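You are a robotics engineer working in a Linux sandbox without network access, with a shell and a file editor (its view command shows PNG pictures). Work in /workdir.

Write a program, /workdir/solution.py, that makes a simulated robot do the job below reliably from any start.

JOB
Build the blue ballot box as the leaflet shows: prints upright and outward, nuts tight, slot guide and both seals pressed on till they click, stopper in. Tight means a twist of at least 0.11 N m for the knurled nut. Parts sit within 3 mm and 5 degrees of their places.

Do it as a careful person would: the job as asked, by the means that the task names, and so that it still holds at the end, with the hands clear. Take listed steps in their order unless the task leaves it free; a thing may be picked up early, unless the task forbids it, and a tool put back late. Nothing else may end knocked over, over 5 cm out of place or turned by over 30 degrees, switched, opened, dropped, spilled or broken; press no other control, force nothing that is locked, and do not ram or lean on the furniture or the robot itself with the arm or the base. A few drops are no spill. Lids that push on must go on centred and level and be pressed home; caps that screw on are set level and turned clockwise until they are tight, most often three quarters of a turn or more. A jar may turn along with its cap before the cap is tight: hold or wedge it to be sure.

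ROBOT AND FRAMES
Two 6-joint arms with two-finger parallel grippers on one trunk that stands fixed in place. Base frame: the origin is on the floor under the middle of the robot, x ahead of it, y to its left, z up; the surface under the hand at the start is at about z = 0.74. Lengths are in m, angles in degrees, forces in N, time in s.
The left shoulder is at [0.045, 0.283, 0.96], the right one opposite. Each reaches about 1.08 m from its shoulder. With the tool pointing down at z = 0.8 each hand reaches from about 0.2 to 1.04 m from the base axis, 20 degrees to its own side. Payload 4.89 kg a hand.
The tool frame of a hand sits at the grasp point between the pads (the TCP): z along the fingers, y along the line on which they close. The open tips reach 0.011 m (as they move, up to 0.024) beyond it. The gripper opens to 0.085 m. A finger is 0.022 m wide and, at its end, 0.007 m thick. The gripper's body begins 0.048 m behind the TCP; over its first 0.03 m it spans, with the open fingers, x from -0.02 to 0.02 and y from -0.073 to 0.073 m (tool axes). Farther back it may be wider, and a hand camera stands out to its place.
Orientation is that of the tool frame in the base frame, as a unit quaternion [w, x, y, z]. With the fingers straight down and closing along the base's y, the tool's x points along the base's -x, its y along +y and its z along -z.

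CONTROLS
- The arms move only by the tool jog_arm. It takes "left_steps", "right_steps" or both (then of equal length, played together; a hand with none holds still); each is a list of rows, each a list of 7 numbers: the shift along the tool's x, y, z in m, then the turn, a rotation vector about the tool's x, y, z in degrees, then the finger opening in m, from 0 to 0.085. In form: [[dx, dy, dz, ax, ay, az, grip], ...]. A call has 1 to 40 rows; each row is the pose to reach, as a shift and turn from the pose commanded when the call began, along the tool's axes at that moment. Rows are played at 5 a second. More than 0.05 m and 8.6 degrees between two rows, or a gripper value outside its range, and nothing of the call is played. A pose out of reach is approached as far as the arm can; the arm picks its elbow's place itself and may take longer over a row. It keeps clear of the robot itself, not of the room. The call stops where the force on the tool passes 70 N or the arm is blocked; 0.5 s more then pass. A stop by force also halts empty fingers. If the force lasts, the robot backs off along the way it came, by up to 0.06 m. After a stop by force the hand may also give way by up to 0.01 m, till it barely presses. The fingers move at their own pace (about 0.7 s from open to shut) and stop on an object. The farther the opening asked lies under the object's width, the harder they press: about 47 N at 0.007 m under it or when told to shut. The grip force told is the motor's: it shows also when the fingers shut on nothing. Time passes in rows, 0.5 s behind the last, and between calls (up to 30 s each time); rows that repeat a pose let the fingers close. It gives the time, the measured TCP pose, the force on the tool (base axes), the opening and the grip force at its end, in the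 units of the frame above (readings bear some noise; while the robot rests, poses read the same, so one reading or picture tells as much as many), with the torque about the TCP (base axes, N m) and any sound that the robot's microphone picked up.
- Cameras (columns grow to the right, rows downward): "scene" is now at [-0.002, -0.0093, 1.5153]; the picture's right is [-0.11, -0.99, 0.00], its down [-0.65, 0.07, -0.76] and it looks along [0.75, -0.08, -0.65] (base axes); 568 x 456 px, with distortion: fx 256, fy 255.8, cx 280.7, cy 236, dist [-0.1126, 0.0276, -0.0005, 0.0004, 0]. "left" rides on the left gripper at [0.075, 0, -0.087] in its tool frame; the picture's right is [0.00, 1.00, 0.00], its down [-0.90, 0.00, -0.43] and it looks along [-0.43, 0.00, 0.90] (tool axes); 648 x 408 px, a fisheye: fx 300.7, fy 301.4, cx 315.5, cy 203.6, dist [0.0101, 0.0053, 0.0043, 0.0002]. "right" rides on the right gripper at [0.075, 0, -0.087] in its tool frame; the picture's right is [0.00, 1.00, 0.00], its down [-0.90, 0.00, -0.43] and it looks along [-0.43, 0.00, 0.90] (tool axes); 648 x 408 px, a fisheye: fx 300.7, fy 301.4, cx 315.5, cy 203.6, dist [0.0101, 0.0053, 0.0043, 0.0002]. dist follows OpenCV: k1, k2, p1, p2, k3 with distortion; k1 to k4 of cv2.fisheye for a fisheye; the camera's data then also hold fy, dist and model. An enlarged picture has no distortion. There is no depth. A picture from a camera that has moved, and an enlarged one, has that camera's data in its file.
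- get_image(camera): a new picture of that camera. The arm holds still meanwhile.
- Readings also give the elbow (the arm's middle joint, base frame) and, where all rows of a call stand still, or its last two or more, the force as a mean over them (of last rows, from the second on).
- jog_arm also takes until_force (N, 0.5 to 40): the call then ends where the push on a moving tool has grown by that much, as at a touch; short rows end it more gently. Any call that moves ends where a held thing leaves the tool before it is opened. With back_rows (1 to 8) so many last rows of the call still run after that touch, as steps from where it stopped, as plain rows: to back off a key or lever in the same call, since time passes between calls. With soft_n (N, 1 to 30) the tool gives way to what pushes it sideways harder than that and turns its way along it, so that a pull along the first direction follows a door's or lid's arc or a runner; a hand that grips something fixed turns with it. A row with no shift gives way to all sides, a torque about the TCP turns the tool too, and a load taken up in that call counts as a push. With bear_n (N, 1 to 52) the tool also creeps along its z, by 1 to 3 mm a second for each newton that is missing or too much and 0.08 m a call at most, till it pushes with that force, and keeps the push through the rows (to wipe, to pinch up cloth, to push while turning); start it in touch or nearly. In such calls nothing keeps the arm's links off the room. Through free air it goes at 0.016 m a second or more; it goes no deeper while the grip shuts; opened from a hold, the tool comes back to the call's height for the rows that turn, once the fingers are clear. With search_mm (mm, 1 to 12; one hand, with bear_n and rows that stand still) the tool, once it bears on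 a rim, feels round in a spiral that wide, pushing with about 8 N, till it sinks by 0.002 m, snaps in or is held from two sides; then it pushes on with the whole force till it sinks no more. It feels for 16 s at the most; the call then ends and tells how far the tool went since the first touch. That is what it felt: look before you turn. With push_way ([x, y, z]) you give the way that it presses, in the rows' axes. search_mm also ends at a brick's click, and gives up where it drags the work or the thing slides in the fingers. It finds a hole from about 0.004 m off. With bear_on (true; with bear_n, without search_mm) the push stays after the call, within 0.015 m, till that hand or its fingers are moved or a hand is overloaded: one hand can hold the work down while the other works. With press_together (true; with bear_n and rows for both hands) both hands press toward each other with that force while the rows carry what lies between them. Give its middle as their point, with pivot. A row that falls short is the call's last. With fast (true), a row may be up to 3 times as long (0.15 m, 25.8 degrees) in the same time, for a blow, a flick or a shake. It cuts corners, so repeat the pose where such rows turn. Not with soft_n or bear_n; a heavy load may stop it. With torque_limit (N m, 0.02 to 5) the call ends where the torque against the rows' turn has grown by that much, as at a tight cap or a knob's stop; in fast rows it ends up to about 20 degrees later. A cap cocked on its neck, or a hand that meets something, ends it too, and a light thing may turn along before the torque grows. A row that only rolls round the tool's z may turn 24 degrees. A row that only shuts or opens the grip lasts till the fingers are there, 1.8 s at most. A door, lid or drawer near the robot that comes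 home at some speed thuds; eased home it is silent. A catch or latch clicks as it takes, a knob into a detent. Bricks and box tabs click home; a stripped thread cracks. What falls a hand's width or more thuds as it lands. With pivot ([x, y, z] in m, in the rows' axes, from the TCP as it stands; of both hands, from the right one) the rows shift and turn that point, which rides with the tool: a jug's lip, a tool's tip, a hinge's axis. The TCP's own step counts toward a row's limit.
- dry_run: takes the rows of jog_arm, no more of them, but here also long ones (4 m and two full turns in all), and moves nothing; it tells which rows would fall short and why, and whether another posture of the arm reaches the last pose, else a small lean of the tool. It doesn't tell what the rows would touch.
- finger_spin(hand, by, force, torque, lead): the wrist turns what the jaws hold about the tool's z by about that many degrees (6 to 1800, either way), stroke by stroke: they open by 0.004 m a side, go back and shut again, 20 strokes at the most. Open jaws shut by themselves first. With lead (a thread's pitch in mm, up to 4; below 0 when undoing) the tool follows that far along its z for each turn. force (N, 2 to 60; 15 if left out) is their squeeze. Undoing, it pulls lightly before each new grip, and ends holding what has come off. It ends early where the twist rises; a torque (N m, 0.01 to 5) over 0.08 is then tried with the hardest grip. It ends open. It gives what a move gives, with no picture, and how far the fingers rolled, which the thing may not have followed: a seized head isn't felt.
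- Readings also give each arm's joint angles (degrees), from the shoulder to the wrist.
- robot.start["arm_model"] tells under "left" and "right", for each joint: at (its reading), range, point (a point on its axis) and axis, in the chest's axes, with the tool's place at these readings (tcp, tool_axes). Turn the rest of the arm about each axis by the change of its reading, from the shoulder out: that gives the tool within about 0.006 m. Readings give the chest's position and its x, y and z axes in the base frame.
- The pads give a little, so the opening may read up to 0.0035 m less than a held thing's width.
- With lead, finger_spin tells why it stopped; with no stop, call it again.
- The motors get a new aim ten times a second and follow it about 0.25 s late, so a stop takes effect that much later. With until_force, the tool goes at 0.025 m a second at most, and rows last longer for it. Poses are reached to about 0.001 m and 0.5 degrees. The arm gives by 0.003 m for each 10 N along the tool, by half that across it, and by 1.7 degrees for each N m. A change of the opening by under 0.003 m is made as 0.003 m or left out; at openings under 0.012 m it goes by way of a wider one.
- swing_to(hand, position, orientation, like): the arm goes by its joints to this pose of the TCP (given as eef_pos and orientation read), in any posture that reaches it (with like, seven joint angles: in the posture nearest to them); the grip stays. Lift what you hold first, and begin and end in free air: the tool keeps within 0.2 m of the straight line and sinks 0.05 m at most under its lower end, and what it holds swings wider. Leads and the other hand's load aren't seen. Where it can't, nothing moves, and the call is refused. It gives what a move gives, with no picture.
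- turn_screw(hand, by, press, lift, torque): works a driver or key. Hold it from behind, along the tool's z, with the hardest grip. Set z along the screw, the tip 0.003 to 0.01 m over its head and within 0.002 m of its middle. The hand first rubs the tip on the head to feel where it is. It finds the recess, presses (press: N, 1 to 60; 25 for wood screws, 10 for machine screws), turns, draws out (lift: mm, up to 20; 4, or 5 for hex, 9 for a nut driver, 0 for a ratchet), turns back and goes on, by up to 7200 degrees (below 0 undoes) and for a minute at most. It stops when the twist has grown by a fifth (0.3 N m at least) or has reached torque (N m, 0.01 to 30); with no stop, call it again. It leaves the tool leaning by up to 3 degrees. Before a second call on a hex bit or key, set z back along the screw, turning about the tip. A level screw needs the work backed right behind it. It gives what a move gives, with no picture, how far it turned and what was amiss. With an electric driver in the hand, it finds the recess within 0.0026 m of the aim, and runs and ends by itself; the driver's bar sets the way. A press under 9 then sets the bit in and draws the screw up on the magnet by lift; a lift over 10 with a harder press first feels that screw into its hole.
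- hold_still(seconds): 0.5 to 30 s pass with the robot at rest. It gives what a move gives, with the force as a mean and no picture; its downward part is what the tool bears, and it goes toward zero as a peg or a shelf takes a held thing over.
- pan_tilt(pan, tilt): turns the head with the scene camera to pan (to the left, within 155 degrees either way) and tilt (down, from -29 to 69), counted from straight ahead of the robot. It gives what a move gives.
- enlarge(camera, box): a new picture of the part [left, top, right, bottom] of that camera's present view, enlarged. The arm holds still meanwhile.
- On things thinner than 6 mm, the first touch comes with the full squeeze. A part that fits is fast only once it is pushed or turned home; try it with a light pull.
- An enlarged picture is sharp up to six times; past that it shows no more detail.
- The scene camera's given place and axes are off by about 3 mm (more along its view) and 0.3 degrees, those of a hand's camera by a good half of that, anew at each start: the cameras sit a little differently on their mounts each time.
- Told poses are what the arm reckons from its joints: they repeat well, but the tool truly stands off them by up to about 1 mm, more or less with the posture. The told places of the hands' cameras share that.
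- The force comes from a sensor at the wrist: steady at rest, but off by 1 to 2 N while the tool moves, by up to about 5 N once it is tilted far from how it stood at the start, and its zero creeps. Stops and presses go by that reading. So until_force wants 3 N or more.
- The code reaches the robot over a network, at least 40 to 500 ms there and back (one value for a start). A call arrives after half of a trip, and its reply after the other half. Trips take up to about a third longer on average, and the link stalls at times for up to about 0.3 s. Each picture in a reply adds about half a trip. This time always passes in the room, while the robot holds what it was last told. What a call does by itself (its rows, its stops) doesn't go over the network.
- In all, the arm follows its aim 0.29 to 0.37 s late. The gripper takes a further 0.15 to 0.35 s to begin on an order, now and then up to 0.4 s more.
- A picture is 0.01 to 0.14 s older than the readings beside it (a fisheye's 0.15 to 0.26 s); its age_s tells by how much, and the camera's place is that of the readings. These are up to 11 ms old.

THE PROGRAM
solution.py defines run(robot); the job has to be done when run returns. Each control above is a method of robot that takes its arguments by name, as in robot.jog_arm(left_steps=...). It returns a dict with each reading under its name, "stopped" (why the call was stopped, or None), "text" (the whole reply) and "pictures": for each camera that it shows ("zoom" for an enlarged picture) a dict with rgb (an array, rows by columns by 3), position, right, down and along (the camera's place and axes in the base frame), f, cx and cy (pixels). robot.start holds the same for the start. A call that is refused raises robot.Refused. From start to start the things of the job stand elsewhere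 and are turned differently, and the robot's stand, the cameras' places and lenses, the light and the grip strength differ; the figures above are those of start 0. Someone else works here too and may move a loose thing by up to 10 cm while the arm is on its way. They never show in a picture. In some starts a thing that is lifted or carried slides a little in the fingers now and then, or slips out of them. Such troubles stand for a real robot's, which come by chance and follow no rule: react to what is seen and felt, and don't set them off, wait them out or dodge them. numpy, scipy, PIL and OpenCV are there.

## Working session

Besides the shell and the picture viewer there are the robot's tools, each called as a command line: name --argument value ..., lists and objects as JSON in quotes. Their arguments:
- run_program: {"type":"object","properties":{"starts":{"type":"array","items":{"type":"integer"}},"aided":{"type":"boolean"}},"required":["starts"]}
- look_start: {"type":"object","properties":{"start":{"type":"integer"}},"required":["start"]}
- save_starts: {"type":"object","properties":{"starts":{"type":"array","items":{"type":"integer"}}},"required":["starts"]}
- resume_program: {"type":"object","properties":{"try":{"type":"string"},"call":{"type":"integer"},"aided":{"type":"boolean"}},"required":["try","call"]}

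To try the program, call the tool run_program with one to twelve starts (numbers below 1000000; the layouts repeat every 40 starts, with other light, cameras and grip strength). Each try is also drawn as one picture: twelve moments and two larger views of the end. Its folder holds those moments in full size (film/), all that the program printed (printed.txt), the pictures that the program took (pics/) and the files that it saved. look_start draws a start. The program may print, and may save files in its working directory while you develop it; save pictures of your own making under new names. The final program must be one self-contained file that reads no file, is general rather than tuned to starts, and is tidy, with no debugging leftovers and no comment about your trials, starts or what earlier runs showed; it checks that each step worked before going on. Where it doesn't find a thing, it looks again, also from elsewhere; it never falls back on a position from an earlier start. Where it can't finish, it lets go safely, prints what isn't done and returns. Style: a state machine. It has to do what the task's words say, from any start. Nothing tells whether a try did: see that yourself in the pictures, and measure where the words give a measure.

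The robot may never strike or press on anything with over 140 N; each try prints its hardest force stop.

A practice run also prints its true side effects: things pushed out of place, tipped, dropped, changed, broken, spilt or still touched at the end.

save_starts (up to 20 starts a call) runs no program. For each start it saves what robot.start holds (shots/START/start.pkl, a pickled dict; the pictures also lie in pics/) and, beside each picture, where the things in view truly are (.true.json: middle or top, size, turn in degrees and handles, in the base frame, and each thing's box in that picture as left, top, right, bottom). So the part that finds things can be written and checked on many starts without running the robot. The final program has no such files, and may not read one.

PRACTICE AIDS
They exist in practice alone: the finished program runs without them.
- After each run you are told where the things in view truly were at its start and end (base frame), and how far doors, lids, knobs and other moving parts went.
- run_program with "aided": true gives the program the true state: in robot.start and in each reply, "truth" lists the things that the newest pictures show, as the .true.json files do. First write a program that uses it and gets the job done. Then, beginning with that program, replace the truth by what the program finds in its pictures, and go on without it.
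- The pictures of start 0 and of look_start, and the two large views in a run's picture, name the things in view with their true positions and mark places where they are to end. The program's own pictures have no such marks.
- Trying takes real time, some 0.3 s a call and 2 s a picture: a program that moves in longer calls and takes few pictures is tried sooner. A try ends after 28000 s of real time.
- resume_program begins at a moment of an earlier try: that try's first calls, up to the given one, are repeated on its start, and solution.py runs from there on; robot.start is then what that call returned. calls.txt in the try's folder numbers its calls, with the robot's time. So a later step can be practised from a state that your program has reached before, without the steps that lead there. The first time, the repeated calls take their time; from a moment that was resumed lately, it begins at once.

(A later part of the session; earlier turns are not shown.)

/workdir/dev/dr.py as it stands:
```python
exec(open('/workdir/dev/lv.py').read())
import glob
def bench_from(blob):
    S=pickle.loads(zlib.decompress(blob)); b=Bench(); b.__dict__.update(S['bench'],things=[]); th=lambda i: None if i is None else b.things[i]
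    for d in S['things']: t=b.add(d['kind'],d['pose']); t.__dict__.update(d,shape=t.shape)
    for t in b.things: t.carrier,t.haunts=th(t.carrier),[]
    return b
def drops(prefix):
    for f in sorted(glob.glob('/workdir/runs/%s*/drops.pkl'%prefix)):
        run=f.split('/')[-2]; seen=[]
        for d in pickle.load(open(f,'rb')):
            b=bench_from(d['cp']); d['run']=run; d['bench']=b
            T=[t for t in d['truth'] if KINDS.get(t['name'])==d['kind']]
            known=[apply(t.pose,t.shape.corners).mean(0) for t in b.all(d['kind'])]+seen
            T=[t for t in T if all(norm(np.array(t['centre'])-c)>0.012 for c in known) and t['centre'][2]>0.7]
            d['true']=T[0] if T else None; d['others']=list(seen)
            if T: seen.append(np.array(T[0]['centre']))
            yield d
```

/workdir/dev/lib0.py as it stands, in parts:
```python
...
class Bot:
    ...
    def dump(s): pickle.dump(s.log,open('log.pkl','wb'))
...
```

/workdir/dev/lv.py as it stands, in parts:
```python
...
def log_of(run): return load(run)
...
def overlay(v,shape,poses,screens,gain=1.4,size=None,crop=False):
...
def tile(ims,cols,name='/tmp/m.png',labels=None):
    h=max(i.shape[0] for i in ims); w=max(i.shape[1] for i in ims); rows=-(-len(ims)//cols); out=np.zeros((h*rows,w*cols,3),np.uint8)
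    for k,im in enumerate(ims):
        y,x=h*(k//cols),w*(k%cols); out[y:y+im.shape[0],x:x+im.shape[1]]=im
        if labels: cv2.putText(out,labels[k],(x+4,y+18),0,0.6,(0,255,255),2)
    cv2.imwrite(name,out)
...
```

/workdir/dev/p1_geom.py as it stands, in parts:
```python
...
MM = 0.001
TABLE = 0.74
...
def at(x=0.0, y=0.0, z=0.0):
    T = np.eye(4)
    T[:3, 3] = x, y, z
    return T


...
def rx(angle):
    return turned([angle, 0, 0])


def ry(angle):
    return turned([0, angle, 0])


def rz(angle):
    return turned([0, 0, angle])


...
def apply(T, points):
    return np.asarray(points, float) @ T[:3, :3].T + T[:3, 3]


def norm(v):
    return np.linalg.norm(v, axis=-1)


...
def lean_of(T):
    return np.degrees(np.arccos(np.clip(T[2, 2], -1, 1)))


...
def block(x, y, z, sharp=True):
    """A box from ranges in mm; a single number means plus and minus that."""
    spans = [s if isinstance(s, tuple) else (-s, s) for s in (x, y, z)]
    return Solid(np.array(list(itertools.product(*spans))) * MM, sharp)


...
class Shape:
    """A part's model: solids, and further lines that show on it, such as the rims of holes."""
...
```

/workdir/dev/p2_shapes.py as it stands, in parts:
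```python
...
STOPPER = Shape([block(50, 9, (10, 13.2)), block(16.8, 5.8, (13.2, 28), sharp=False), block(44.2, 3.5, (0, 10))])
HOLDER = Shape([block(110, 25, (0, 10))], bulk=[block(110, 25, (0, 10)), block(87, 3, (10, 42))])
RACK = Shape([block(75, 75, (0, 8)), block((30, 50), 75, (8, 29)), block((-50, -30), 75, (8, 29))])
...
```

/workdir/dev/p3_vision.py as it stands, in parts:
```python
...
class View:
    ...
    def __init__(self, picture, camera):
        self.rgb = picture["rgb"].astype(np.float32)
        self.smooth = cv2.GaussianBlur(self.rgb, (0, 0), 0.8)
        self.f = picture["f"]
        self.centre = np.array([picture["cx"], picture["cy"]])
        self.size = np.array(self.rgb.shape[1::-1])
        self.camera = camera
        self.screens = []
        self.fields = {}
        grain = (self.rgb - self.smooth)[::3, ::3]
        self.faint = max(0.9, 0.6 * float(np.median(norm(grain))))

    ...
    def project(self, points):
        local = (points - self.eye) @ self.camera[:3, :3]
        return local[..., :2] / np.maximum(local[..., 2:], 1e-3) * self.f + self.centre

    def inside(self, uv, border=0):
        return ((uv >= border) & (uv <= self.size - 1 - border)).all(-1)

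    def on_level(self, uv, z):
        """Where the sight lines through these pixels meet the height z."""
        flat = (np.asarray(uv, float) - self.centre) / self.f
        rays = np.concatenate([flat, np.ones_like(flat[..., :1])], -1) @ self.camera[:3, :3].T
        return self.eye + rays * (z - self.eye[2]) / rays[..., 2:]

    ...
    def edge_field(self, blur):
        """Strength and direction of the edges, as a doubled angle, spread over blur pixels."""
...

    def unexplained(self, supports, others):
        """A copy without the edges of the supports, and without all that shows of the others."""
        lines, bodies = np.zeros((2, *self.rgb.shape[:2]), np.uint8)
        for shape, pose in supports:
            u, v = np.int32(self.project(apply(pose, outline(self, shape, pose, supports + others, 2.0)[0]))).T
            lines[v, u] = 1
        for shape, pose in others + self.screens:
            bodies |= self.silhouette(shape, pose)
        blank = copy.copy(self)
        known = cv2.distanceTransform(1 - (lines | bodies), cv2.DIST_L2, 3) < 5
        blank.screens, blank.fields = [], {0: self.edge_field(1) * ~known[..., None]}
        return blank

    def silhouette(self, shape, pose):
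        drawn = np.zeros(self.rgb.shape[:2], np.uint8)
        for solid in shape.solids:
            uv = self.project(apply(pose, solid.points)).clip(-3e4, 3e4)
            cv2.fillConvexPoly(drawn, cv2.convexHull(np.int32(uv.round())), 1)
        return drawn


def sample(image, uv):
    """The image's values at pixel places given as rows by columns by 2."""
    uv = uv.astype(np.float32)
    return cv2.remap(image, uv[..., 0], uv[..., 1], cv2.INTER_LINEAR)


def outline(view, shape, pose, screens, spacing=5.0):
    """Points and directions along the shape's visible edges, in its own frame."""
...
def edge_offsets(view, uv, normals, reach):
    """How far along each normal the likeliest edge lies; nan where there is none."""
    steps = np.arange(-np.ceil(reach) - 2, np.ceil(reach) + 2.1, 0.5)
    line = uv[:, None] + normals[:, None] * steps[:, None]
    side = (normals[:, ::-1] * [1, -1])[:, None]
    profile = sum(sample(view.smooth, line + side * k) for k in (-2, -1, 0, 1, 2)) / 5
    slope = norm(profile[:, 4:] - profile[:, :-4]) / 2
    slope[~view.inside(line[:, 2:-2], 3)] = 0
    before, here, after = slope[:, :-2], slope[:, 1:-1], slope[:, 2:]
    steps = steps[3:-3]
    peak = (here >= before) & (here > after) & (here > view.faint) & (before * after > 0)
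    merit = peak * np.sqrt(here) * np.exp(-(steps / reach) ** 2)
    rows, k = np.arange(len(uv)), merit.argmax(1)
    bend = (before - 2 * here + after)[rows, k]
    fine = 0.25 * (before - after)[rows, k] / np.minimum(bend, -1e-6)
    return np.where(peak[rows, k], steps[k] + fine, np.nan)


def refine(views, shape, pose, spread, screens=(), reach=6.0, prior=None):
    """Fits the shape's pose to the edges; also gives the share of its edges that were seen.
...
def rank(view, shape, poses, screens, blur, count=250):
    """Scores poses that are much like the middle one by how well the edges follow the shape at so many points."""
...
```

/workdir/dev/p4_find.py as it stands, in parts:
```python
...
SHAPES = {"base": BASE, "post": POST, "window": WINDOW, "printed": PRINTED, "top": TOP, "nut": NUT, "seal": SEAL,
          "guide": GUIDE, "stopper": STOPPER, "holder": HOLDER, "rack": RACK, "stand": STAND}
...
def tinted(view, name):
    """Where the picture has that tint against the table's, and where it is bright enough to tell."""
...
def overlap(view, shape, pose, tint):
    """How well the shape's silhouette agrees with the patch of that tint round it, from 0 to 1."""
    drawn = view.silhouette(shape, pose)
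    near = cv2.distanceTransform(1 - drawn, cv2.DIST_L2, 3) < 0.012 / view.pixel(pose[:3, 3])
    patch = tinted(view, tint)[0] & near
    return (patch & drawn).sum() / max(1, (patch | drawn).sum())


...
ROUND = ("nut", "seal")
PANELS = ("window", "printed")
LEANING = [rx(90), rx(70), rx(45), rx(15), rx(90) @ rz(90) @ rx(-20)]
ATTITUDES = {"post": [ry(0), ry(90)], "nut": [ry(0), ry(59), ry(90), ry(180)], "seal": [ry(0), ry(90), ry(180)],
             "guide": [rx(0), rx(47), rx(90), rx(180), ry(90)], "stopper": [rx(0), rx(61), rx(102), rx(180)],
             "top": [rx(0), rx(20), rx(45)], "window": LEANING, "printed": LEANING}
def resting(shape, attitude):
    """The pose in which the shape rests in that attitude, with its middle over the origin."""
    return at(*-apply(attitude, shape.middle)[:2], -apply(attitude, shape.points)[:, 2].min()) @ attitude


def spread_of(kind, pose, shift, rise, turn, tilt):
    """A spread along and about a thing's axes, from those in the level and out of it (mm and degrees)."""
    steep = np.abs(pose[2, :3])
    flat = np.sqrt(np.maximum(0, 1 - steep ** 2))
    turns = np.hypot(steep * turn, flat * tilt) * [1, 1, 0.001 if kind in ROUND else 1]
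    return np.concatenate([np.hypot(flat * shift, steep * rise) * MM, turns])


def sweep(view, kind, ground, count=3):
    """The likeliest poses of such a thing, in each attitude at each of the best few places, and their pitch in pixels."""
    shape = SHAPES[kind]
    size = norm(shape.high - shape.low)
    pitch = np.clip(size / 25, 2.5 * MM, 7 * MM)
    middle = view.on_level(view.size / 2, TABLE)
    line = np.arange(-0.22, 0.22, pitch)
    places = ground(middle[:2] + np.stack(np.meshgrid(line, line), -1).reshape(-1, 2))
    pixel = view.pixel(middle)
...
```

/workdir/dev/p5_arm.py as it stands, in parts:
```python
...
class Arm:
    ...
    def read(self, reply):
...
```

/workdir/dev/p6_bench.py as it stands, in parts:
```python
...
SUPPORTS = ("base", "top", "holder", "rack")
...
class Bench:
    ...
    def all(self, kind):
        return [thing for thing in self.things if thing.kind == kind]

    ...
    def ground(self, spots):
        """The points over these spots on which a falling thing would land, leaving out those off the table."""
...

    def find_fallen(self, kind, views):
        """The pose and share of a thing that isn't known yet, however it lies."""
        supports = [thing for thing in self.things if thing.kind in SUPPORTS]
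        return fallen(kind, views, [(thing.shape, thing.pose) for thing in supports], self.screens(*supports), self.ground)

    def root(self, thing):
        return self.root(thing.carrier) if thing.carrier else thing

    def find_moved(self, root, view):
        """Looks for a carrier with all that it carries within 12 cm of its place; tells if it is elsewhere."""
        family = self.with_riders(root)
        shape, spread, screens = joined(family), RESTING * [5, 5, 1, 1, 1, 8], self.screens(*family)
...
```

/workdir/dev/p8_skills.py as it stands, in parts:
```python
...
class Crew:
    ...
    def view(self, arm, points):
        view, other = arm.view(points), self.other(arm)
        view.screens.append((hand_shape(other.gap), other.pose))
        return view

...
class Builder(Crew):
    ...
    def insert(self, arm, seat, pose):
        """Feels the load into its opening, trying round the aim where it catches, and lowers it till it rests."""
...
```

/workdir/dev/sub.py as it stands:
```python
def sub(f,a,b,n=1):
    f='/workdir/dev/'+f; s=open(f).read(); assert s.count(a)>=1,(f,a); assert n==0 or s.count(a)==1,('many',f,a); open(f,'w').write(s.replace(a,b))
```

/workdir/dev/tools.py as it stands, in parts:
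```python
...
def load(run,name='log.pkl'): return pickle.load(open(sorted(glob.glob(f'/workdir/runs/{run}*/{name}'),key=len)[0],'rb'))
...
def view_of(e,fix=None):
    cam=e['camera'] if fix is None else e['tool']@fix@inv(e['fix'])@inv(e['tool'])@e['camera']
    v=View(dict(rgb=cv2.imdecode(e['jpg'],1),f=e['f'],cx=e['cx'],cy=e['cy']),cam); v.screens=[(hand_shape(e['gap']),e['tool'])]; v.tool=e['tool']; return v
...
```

View /tmp/m1.png

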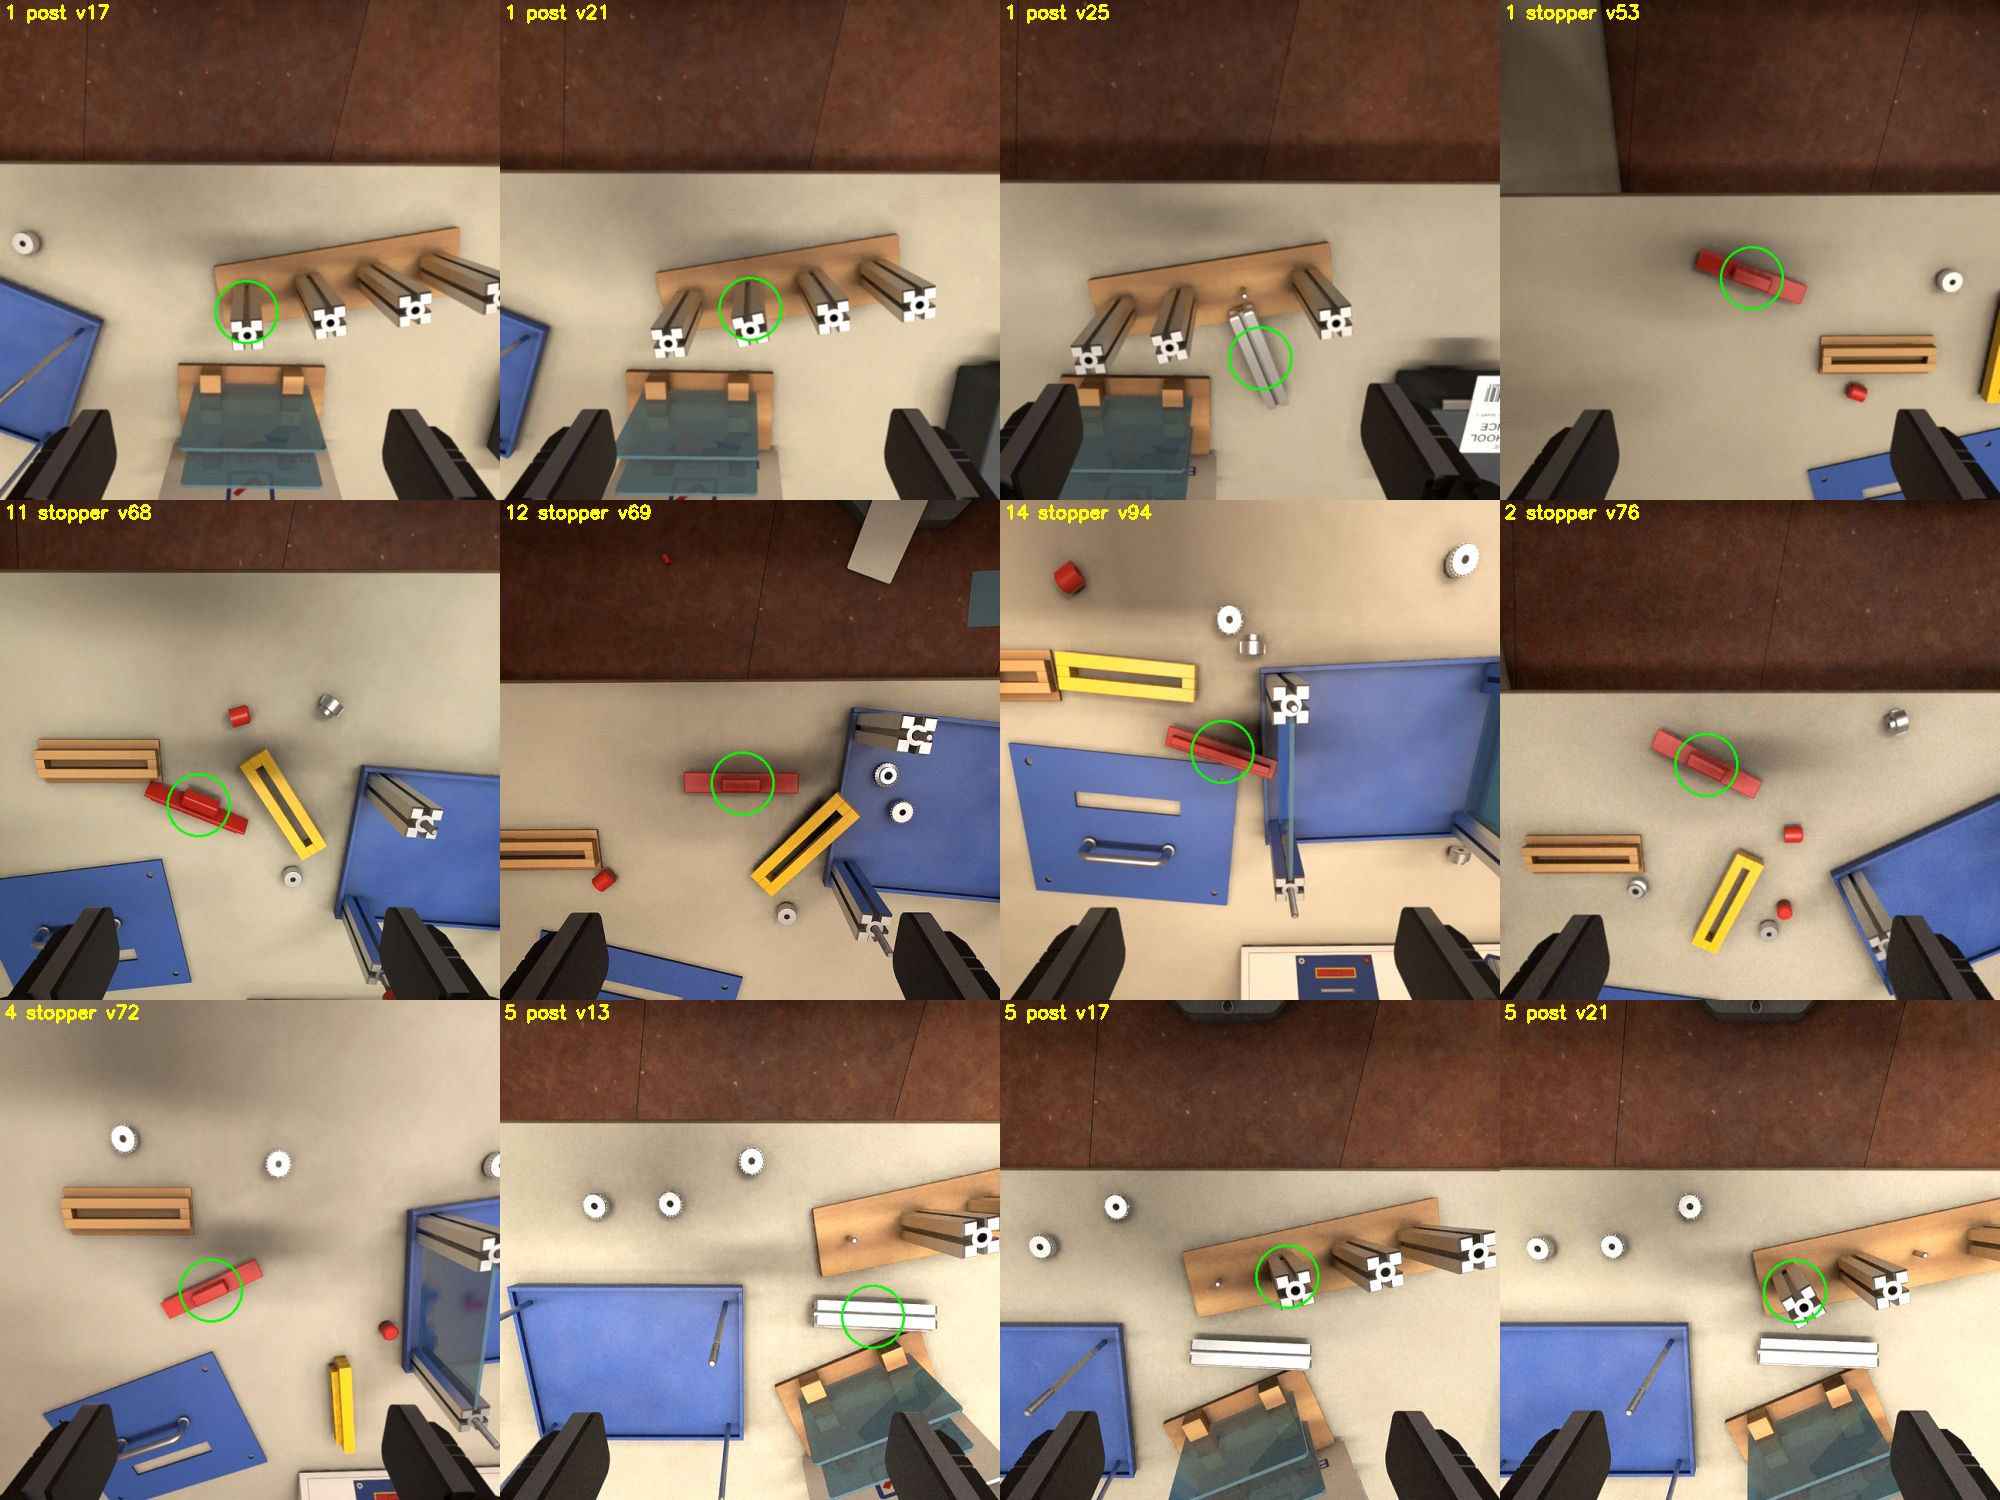

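```bash
cd /workdir; export OMP_NUM_THREADS=1; python3 - <<'E'
exec(open('/workdir/dev/sub.py').read())
s=open('/workdir/dev/p3_vision.py').read()
a=s.index("    def unexplained(self"); b=s.index("def sample(")
s=s[:a]+'''    def silhouette(self, solids, pose):
        drawn = np.zeros(self.rgb.shape[:2], np.uint8)
        for solid in solids:
            uv = self.project(apply(pose, solid.points)).clip(-3e4, 3e4)
            cv2.fillConvexPoly(drawn, cv2.convexHull(np.int32(uv.round())), 1)
        return drawn

    def unexplained(self, slabs, bodies, edge):
        """A copy that is blind beyond the table's edge, on the rims of these slabs and all over these bodies."""
        v, u = np.indices(self.rgb.shape[:2])
        known = np.uint8(self.on_level(np.dstack([u, v]), TABLE)[..., 0] < edge + 4 * MM)
        for shape, pose in sorted(slabs + bodies + self.screens, key=lambda item: apply(item[1], item[0].points)[:, 2].max()):
            covered = self.silhouette(shape.solids, pose) > 0
            known[covered] = all(shape is not slab for slab, _ in slabs)
            u, v = np.int32(self.project(apply(pose, outline(self, shape, pose, (), 2.0)[0]))).T
            known[v, u] = 1
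        blank = copy.copy(self)
        blank.heeded = np.float32(cv2.distanceTransform(1 - known, cv2.DIST_L2, 3) > 4)
        blank.screens, blank.fields = [], {0: self.edge_field(1) * blank.heeded[..., None]}
        return blank


'''+s[b:]
s=s.replace("""        self.screens = []
        self.fields = {}
""","""        self.screens, self.fields = [], {}
        self.heeded = np.ones(self.rgb.shape[:2], np.float32)
""")
s=s.replace("    slope[~view.inside(line[:, 2:-2], 3)] = 0\n","    slope[~view.inside(line[:, 2:-2], 3) | (sample(view.heeded, line[:, 2:-2]) < 0.5)] = 0\n")
open('/workdir/dev/p3_vision.py','w').write(s)
sub('p4_find.py',"drawn = view.silhouette(shape, pose)","drawn = view.silhouette(shape.solids, pose)")
sub('p2_shapes.py',"HOLDER = Shape([block(110, 25, (0, 10))], bulk=[block(110, 25, (0, 10)), block(87, 3, (10, 42))])",
 "HOLDER = Shape([block(110, 25, (0, 10))] + [block((x - 3, x + 3), 3, (10, 42), sharp=False) for x in (-84, -28, 28, 84)])")
s=open('/workdir/dev/p4_find.py').read()
a=s.index("def sweep(")
s=s[:a]+'''def sweep(view, kind, ground, count=4):
    """The likeliest poses of such a thing, in each attitude at each of the best few places, and their pitch in pixels."""
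    shape = SHAPES[kind]
    size = norm(shape.high - shape.low)
    pitch = np.clip(size / 25, 2.5 * MM, 7 * MM)
    middle = view.on_level(view.size / 2, TABLE)
    line = np.arange(-0.22, 0.22, pitch)
    places = ground(middle[:2] + np.stack(np.meshgrid(line, line), -1).reshape(-1, 2))
    pixel = view.pixel(middle)
    busy = norm(view.edge_field(1))
    if kind in TINT_OF:
        busy = busy * cv2.dilate(np.uint8(tinted(view, TINT_OF[kind])[0]), np.ones((7, 7)))
    busy = cv2.blur(busy, (int(size / pixel),) * 2)
    places = places[view.inside(view.project(places))]
    places = places[busy[tuple(np.int32(view.project(places))[:, ::-1].T)] > 0.6 * pixel / size]
    if not len(places):
        return [], 0.0
    places = np.insert(places, len(places) // 2, middle, 0)
    tables = []
    for attitude in ATTITUDES[kind]:
        plumb = abs(attitude[2, 2]) > 0.99
        period = 1 if plumb and kind in ROUND else 180 if plumb or np.abs(attitude[2, :2]).max() > 0.99 else 360
        poses = [rz(yaw) @ resting(shape, attitude) for yaw in np.arange(0, period, np.degrees(2 * pitch / size))]
        shifts = np.zeros((len(places), 4, 4))
        shifts[:, :3, 3] = places
        tables.append((poses, np.array([rank(view, shape, T + shifts, (), pitch / pixel / 2, 70) for T in poses])))
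    best, guesses = np.max([scores.max(0) for _, scores in tables], 0), []
    while len(guesses) < count * len(tables) and best.max() > 0:
        near = norm(places - places[best.argmax()]) < max(0.012, size / 5)
        for poses, scores in tables:
            turn, place = np.unravel_index(np.where(near, scores, -1).argmax(), scores.shape)
            guesses.append(at(*places[place]) @ poses[turn])
        best[near] = 0
    return guesses, pitch / pixel


def fills(view, kind, pose):
    """How well such a thing there accounts for the edges near by and for their tint, from 0 to 1."""
    away = cv2.distanceTransform(1 - view.silhouette(SHAPES[kind].solids, pose), cv2.DIST_L2, 3)
    edges = norm(view.edge_field(1)) ** 2
    own = edges[away < 3].sum() / (edges[away < 0.008 / view.pixel(pose[:3, 3])].sum() + 1)
    body = (away == 0) * view.heeded
    if kind in TINT_OF:
        return own * min(1.0, 1.5 * (body * tinted(view, TINT_OF[kind])[0]).sum() / (body.sum() + 1))
    foreign = sum(tinted(view, name)[0] for name in ("red", "yellow", "teal"))
    return own * (1 - (body * foreign).sum() / (body.sum() + 1))


def fallen(kind, views, ground):
    """The pose and merit of the best fit of such a thing, however it lies."""
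    shape = SHAPES[kind]

    def fit(pose, reach):
        snug, loose = spread_of(kind, pose, 3, 0.4, 6, 0.15), spread_of(kind, pose, 4, 12, 6, 10)
        seated = refine(views, shape, pose, snug, (), reach)
        propped = refine(views, shape, refine(views[:1], shape, pose, loose, (), 1.5 * reach)[0], loose, (), reach, pose)
        pose, share = max(seated, (propped[0], propped[1] - 0.06), key=lambda fit: fit[1])
        return pose, share * np.mean([fills(view, kind, pose) for view in views])

    guesses, pitch = sweep(views[0], kind, ground)
    if not guesses:
        return None, 0.0
    best = max((fit(pose, 1.2 * pitch) for pose in guesses), key=lambda fit: fit[1])
    twins = [best[0] @ at(*shape.middle) @ flip @ at(*-shape.middle) for flip in (rx(0), rx(180), ry(180))]
    return max([best] + [fit(pose, 0.6 * pitch) for pose in twins], key=lambda fit: fit[1])
'''
s=s.replace('''LEANING = [''','''TINT_OF = {"seal": "red", "stopper": "red", "guide": "yellow", "top": "blue"}
LEANING = [''')
open('/workdir/dev/p4_find.py','w').write(s)
s=open('/workdir/dev/p6_bench.py').read()
a=s.index("    def find_fallen("); b=s.index("    def root(")
s=s[:a]+'''    def find_fallen(self, kind, views):
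        """The pose and merit of a thing that isn't known yet, however it lies."""
        slabs, bodies = [], []
        for thing in self.things:
            solids = thing.shape.solids
            if thing.kind in SUPPORTS:
                slabs.append((Shape(solids[:1], thing.shape.lines), thing.pose))
            bodies.append((Shape(solids[thing.kind in SUPPORTS:]), thing.pose))
        return fallen(kind, [view.unexplained(slabs, bodies, self.edge) for view in views], self.ground)

'''+s[b:]
open('/workdir/dev/p6_bench.py','w').write(s)
E
cat > dev/evalfall.py <<'E'
exec(open('/workdir/dev/dr.py').read())
import os
prefix,kinds,part=sys.argv[1],sys.argv[2].split(','),int(sys.argv[3]) if len(sys.argv)>3 else -1
out=[]
for i,d in enumerate(d for d in drops(prefix) if d['kind'] in kinds):
    if part>=0 and i%2!=part: continue
    t=d['true']; views=[view_of(log_of(d['run'])[k]) for k in d['views']]; t0=time.process_time()
    if not views: continue
    P,sh=d['bench'].find_fallen(d['kind'],views[:int(os.environ.get('NV',1))])
    c=apply(P,SHAPES[d['kind']].middle) if P is not None else np.zeros(3)
    old=any(norm(c-o)<0.012 for o in d['others'])
    lab='%s %s %.2f %d'%(d['run'][9:],d['kind'][:4],sh,lean_of(P) if P is not None else -1)
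    print(d['run'][9:],d['kind'],'v',d['views'][0],'merit %.2f'%sh,'lean %.0f'%(lean_of(P) if P is not None else -1),'true',(t['tilt'],np.round((c-t['centre'])*1000).astype(int).tolist()) if t else None,'OLD' if old else '', 'cpu %.0f'%(time.process_time()-t0),flush=True)
    if P is not None:
        try: out.append((d['kind'],lab,overlay(views[0],SHAPES[d['kind']],[P],(),size=240,crop=True)))
        except Exception as e: pass
pickle.dump(out,open('/tmp/ef%d.pkl'%part,'wb'))
E
cat > dev/ef.sh <<'E'
#!/bin/sh
cd /workdir; export OMP_NUM_THREADS=1
python3 dev/evalfall.py $1 $2 0 > /tmp/e0.txt 2>&1 &  python3 dev/evalfall.py $1 $2 1 > /tmp/e1.txt 2>&1; wait
sort /tmp/e0.txt /tmp/e1.txt -k2,2 -k1,1 > /tmp/e.txt
python3 - <<'X'
exec(open('/workdir/dev/lv.py').read())
o=sorted(sum([pickle.load(open('/tmp/ef%d.pkl'%k,'rb')) for k in (0,1)],[]),key=lambda x:x[:2])
tile([x[2] for x in o],8,labels=[x[1] for x in o])
X
E
chmod +x dev/ef.sh; dev/ef.sh 025 nut,seal; cat /tmp/e.txt | head -5
```

```text
                                             ~~~~~~~^^^^^^^^^^^^^^^^^^^^^^^^^^^^
                                             ~~~~~~~^^^^^^^^^^^^^^^^^^^^^^^^^^^^
                         ~~~~~~~~~~~~~~~~^^^^^^^^^^^^^^^^^^^^^^^^^^
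                         ~~~~~~~~~~~~~~~~^^^^^^^^^^^^^^^^^^^^^^^^^^
         ~~~~~~~~~~~~~~~~~~~~~~^^^^^^^^^^^^^^^^^^^^^^^^^^^^^^^^^^^^^^^^^^^^^^^Traceback (most recent call last):
  File "<stdin>", line 2, in <module>
FileNotFoundError: [Errno 2] No such file or directory: '/tmp/ef0.pkl'
```

View /tmp/m.png

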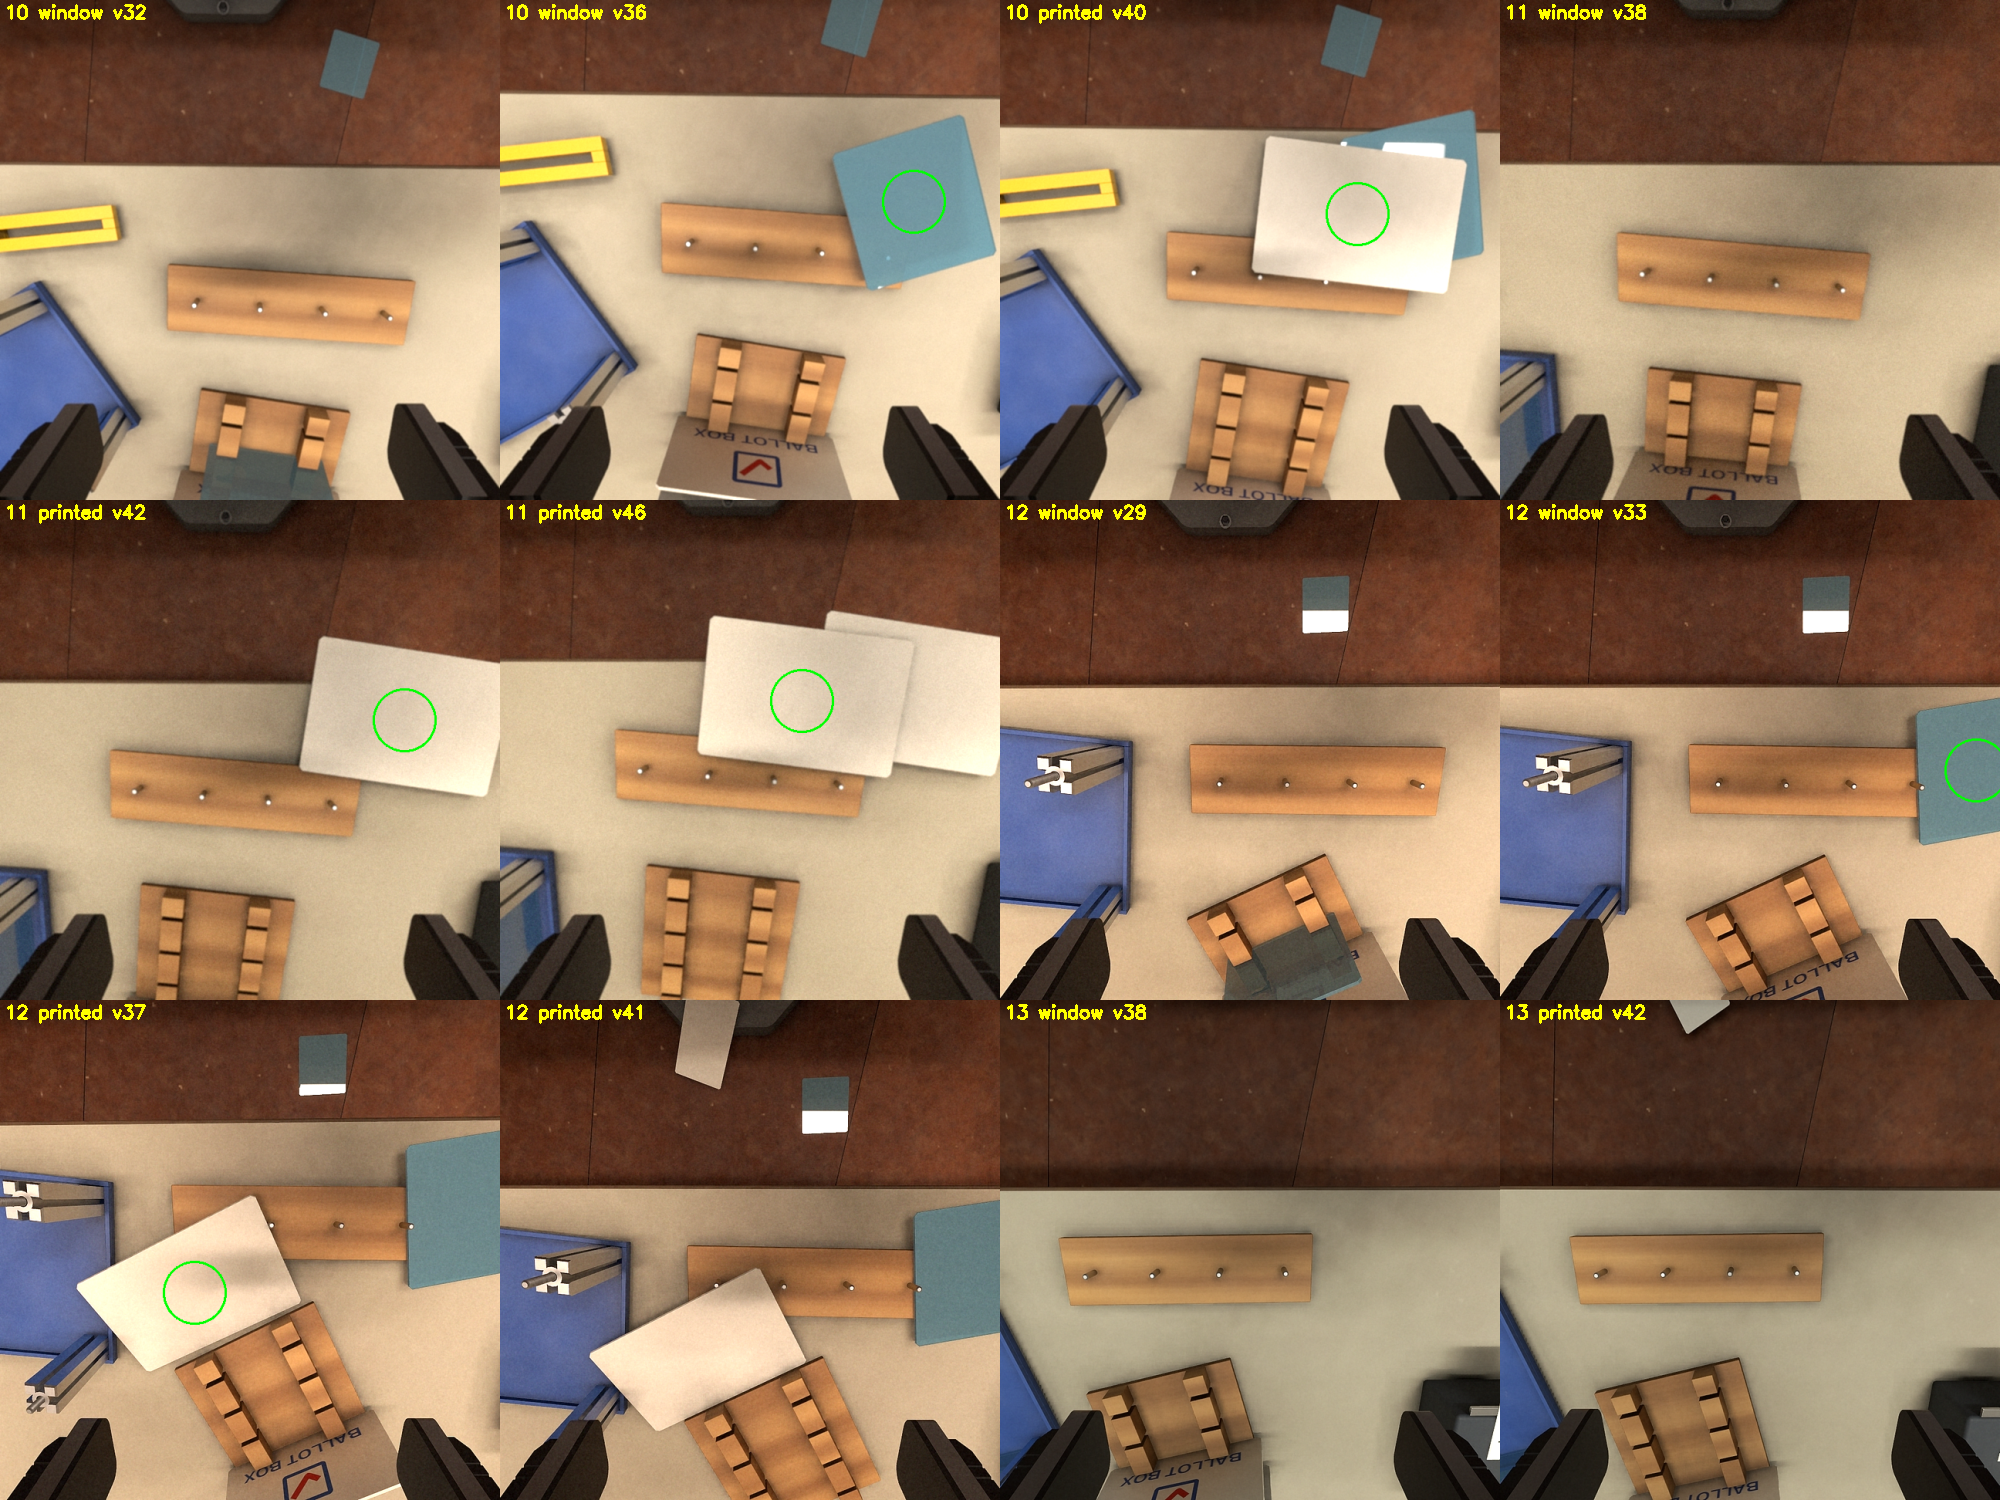

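```bash
cd /workdir; export OMP_NUM_THREADS=1; python3 - <<'E'
s=open('/workdir/dev/p3_vision.py').read()
a=s.index("    def unexplained(self"); b=s.index("        blank = copy.copy(self)")
s=s[:a]+'''    def unexplained(self, slabs, bodies, edge):
        """A copy that is blind on the table's edge, on the rims of these slabs and all over these bodies."""
        v, u = np.indices(self.rgb.shape[:2])
        known = np.uint8(np.abs(self.on_level(np.dstack([u, v]), TABLE)[..., 0] - edge) < 5 * MM)
        layers = [(*item, True) for item in slabs] + [(*item, False) for item in bodies + self.screens]
        for shape, pose, slab in sorted(layers, key=lambda layer: apply(layer[1], layer[0].points)[:, 2].max()):
            known[self.silhouette(shape.solids, pose) > 0] = not slab
            if slab:
                u, v = np.int32(self.project(apply(pose, outline(self, shape, pose, (), 2.0)[0]))).T
                known[v, u] = 1
'''+s[b:]
open('/workdir/dev/p3_vision.py','w').write(s)
E
dev/ef.sh 025 nut,seal; cat /tmp/e.txt | head -3
```

```text
1 nut v 29 merit 0.43 lean 0 true (0, [-1, 1, 0])  cpu 10
1 nut v 33 merit 0.50 lean 59 true None  cpu 10
1 nut v 37 merit 0.49 lean 0 true (0, [-1, 0, 0])  cpu 10
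```

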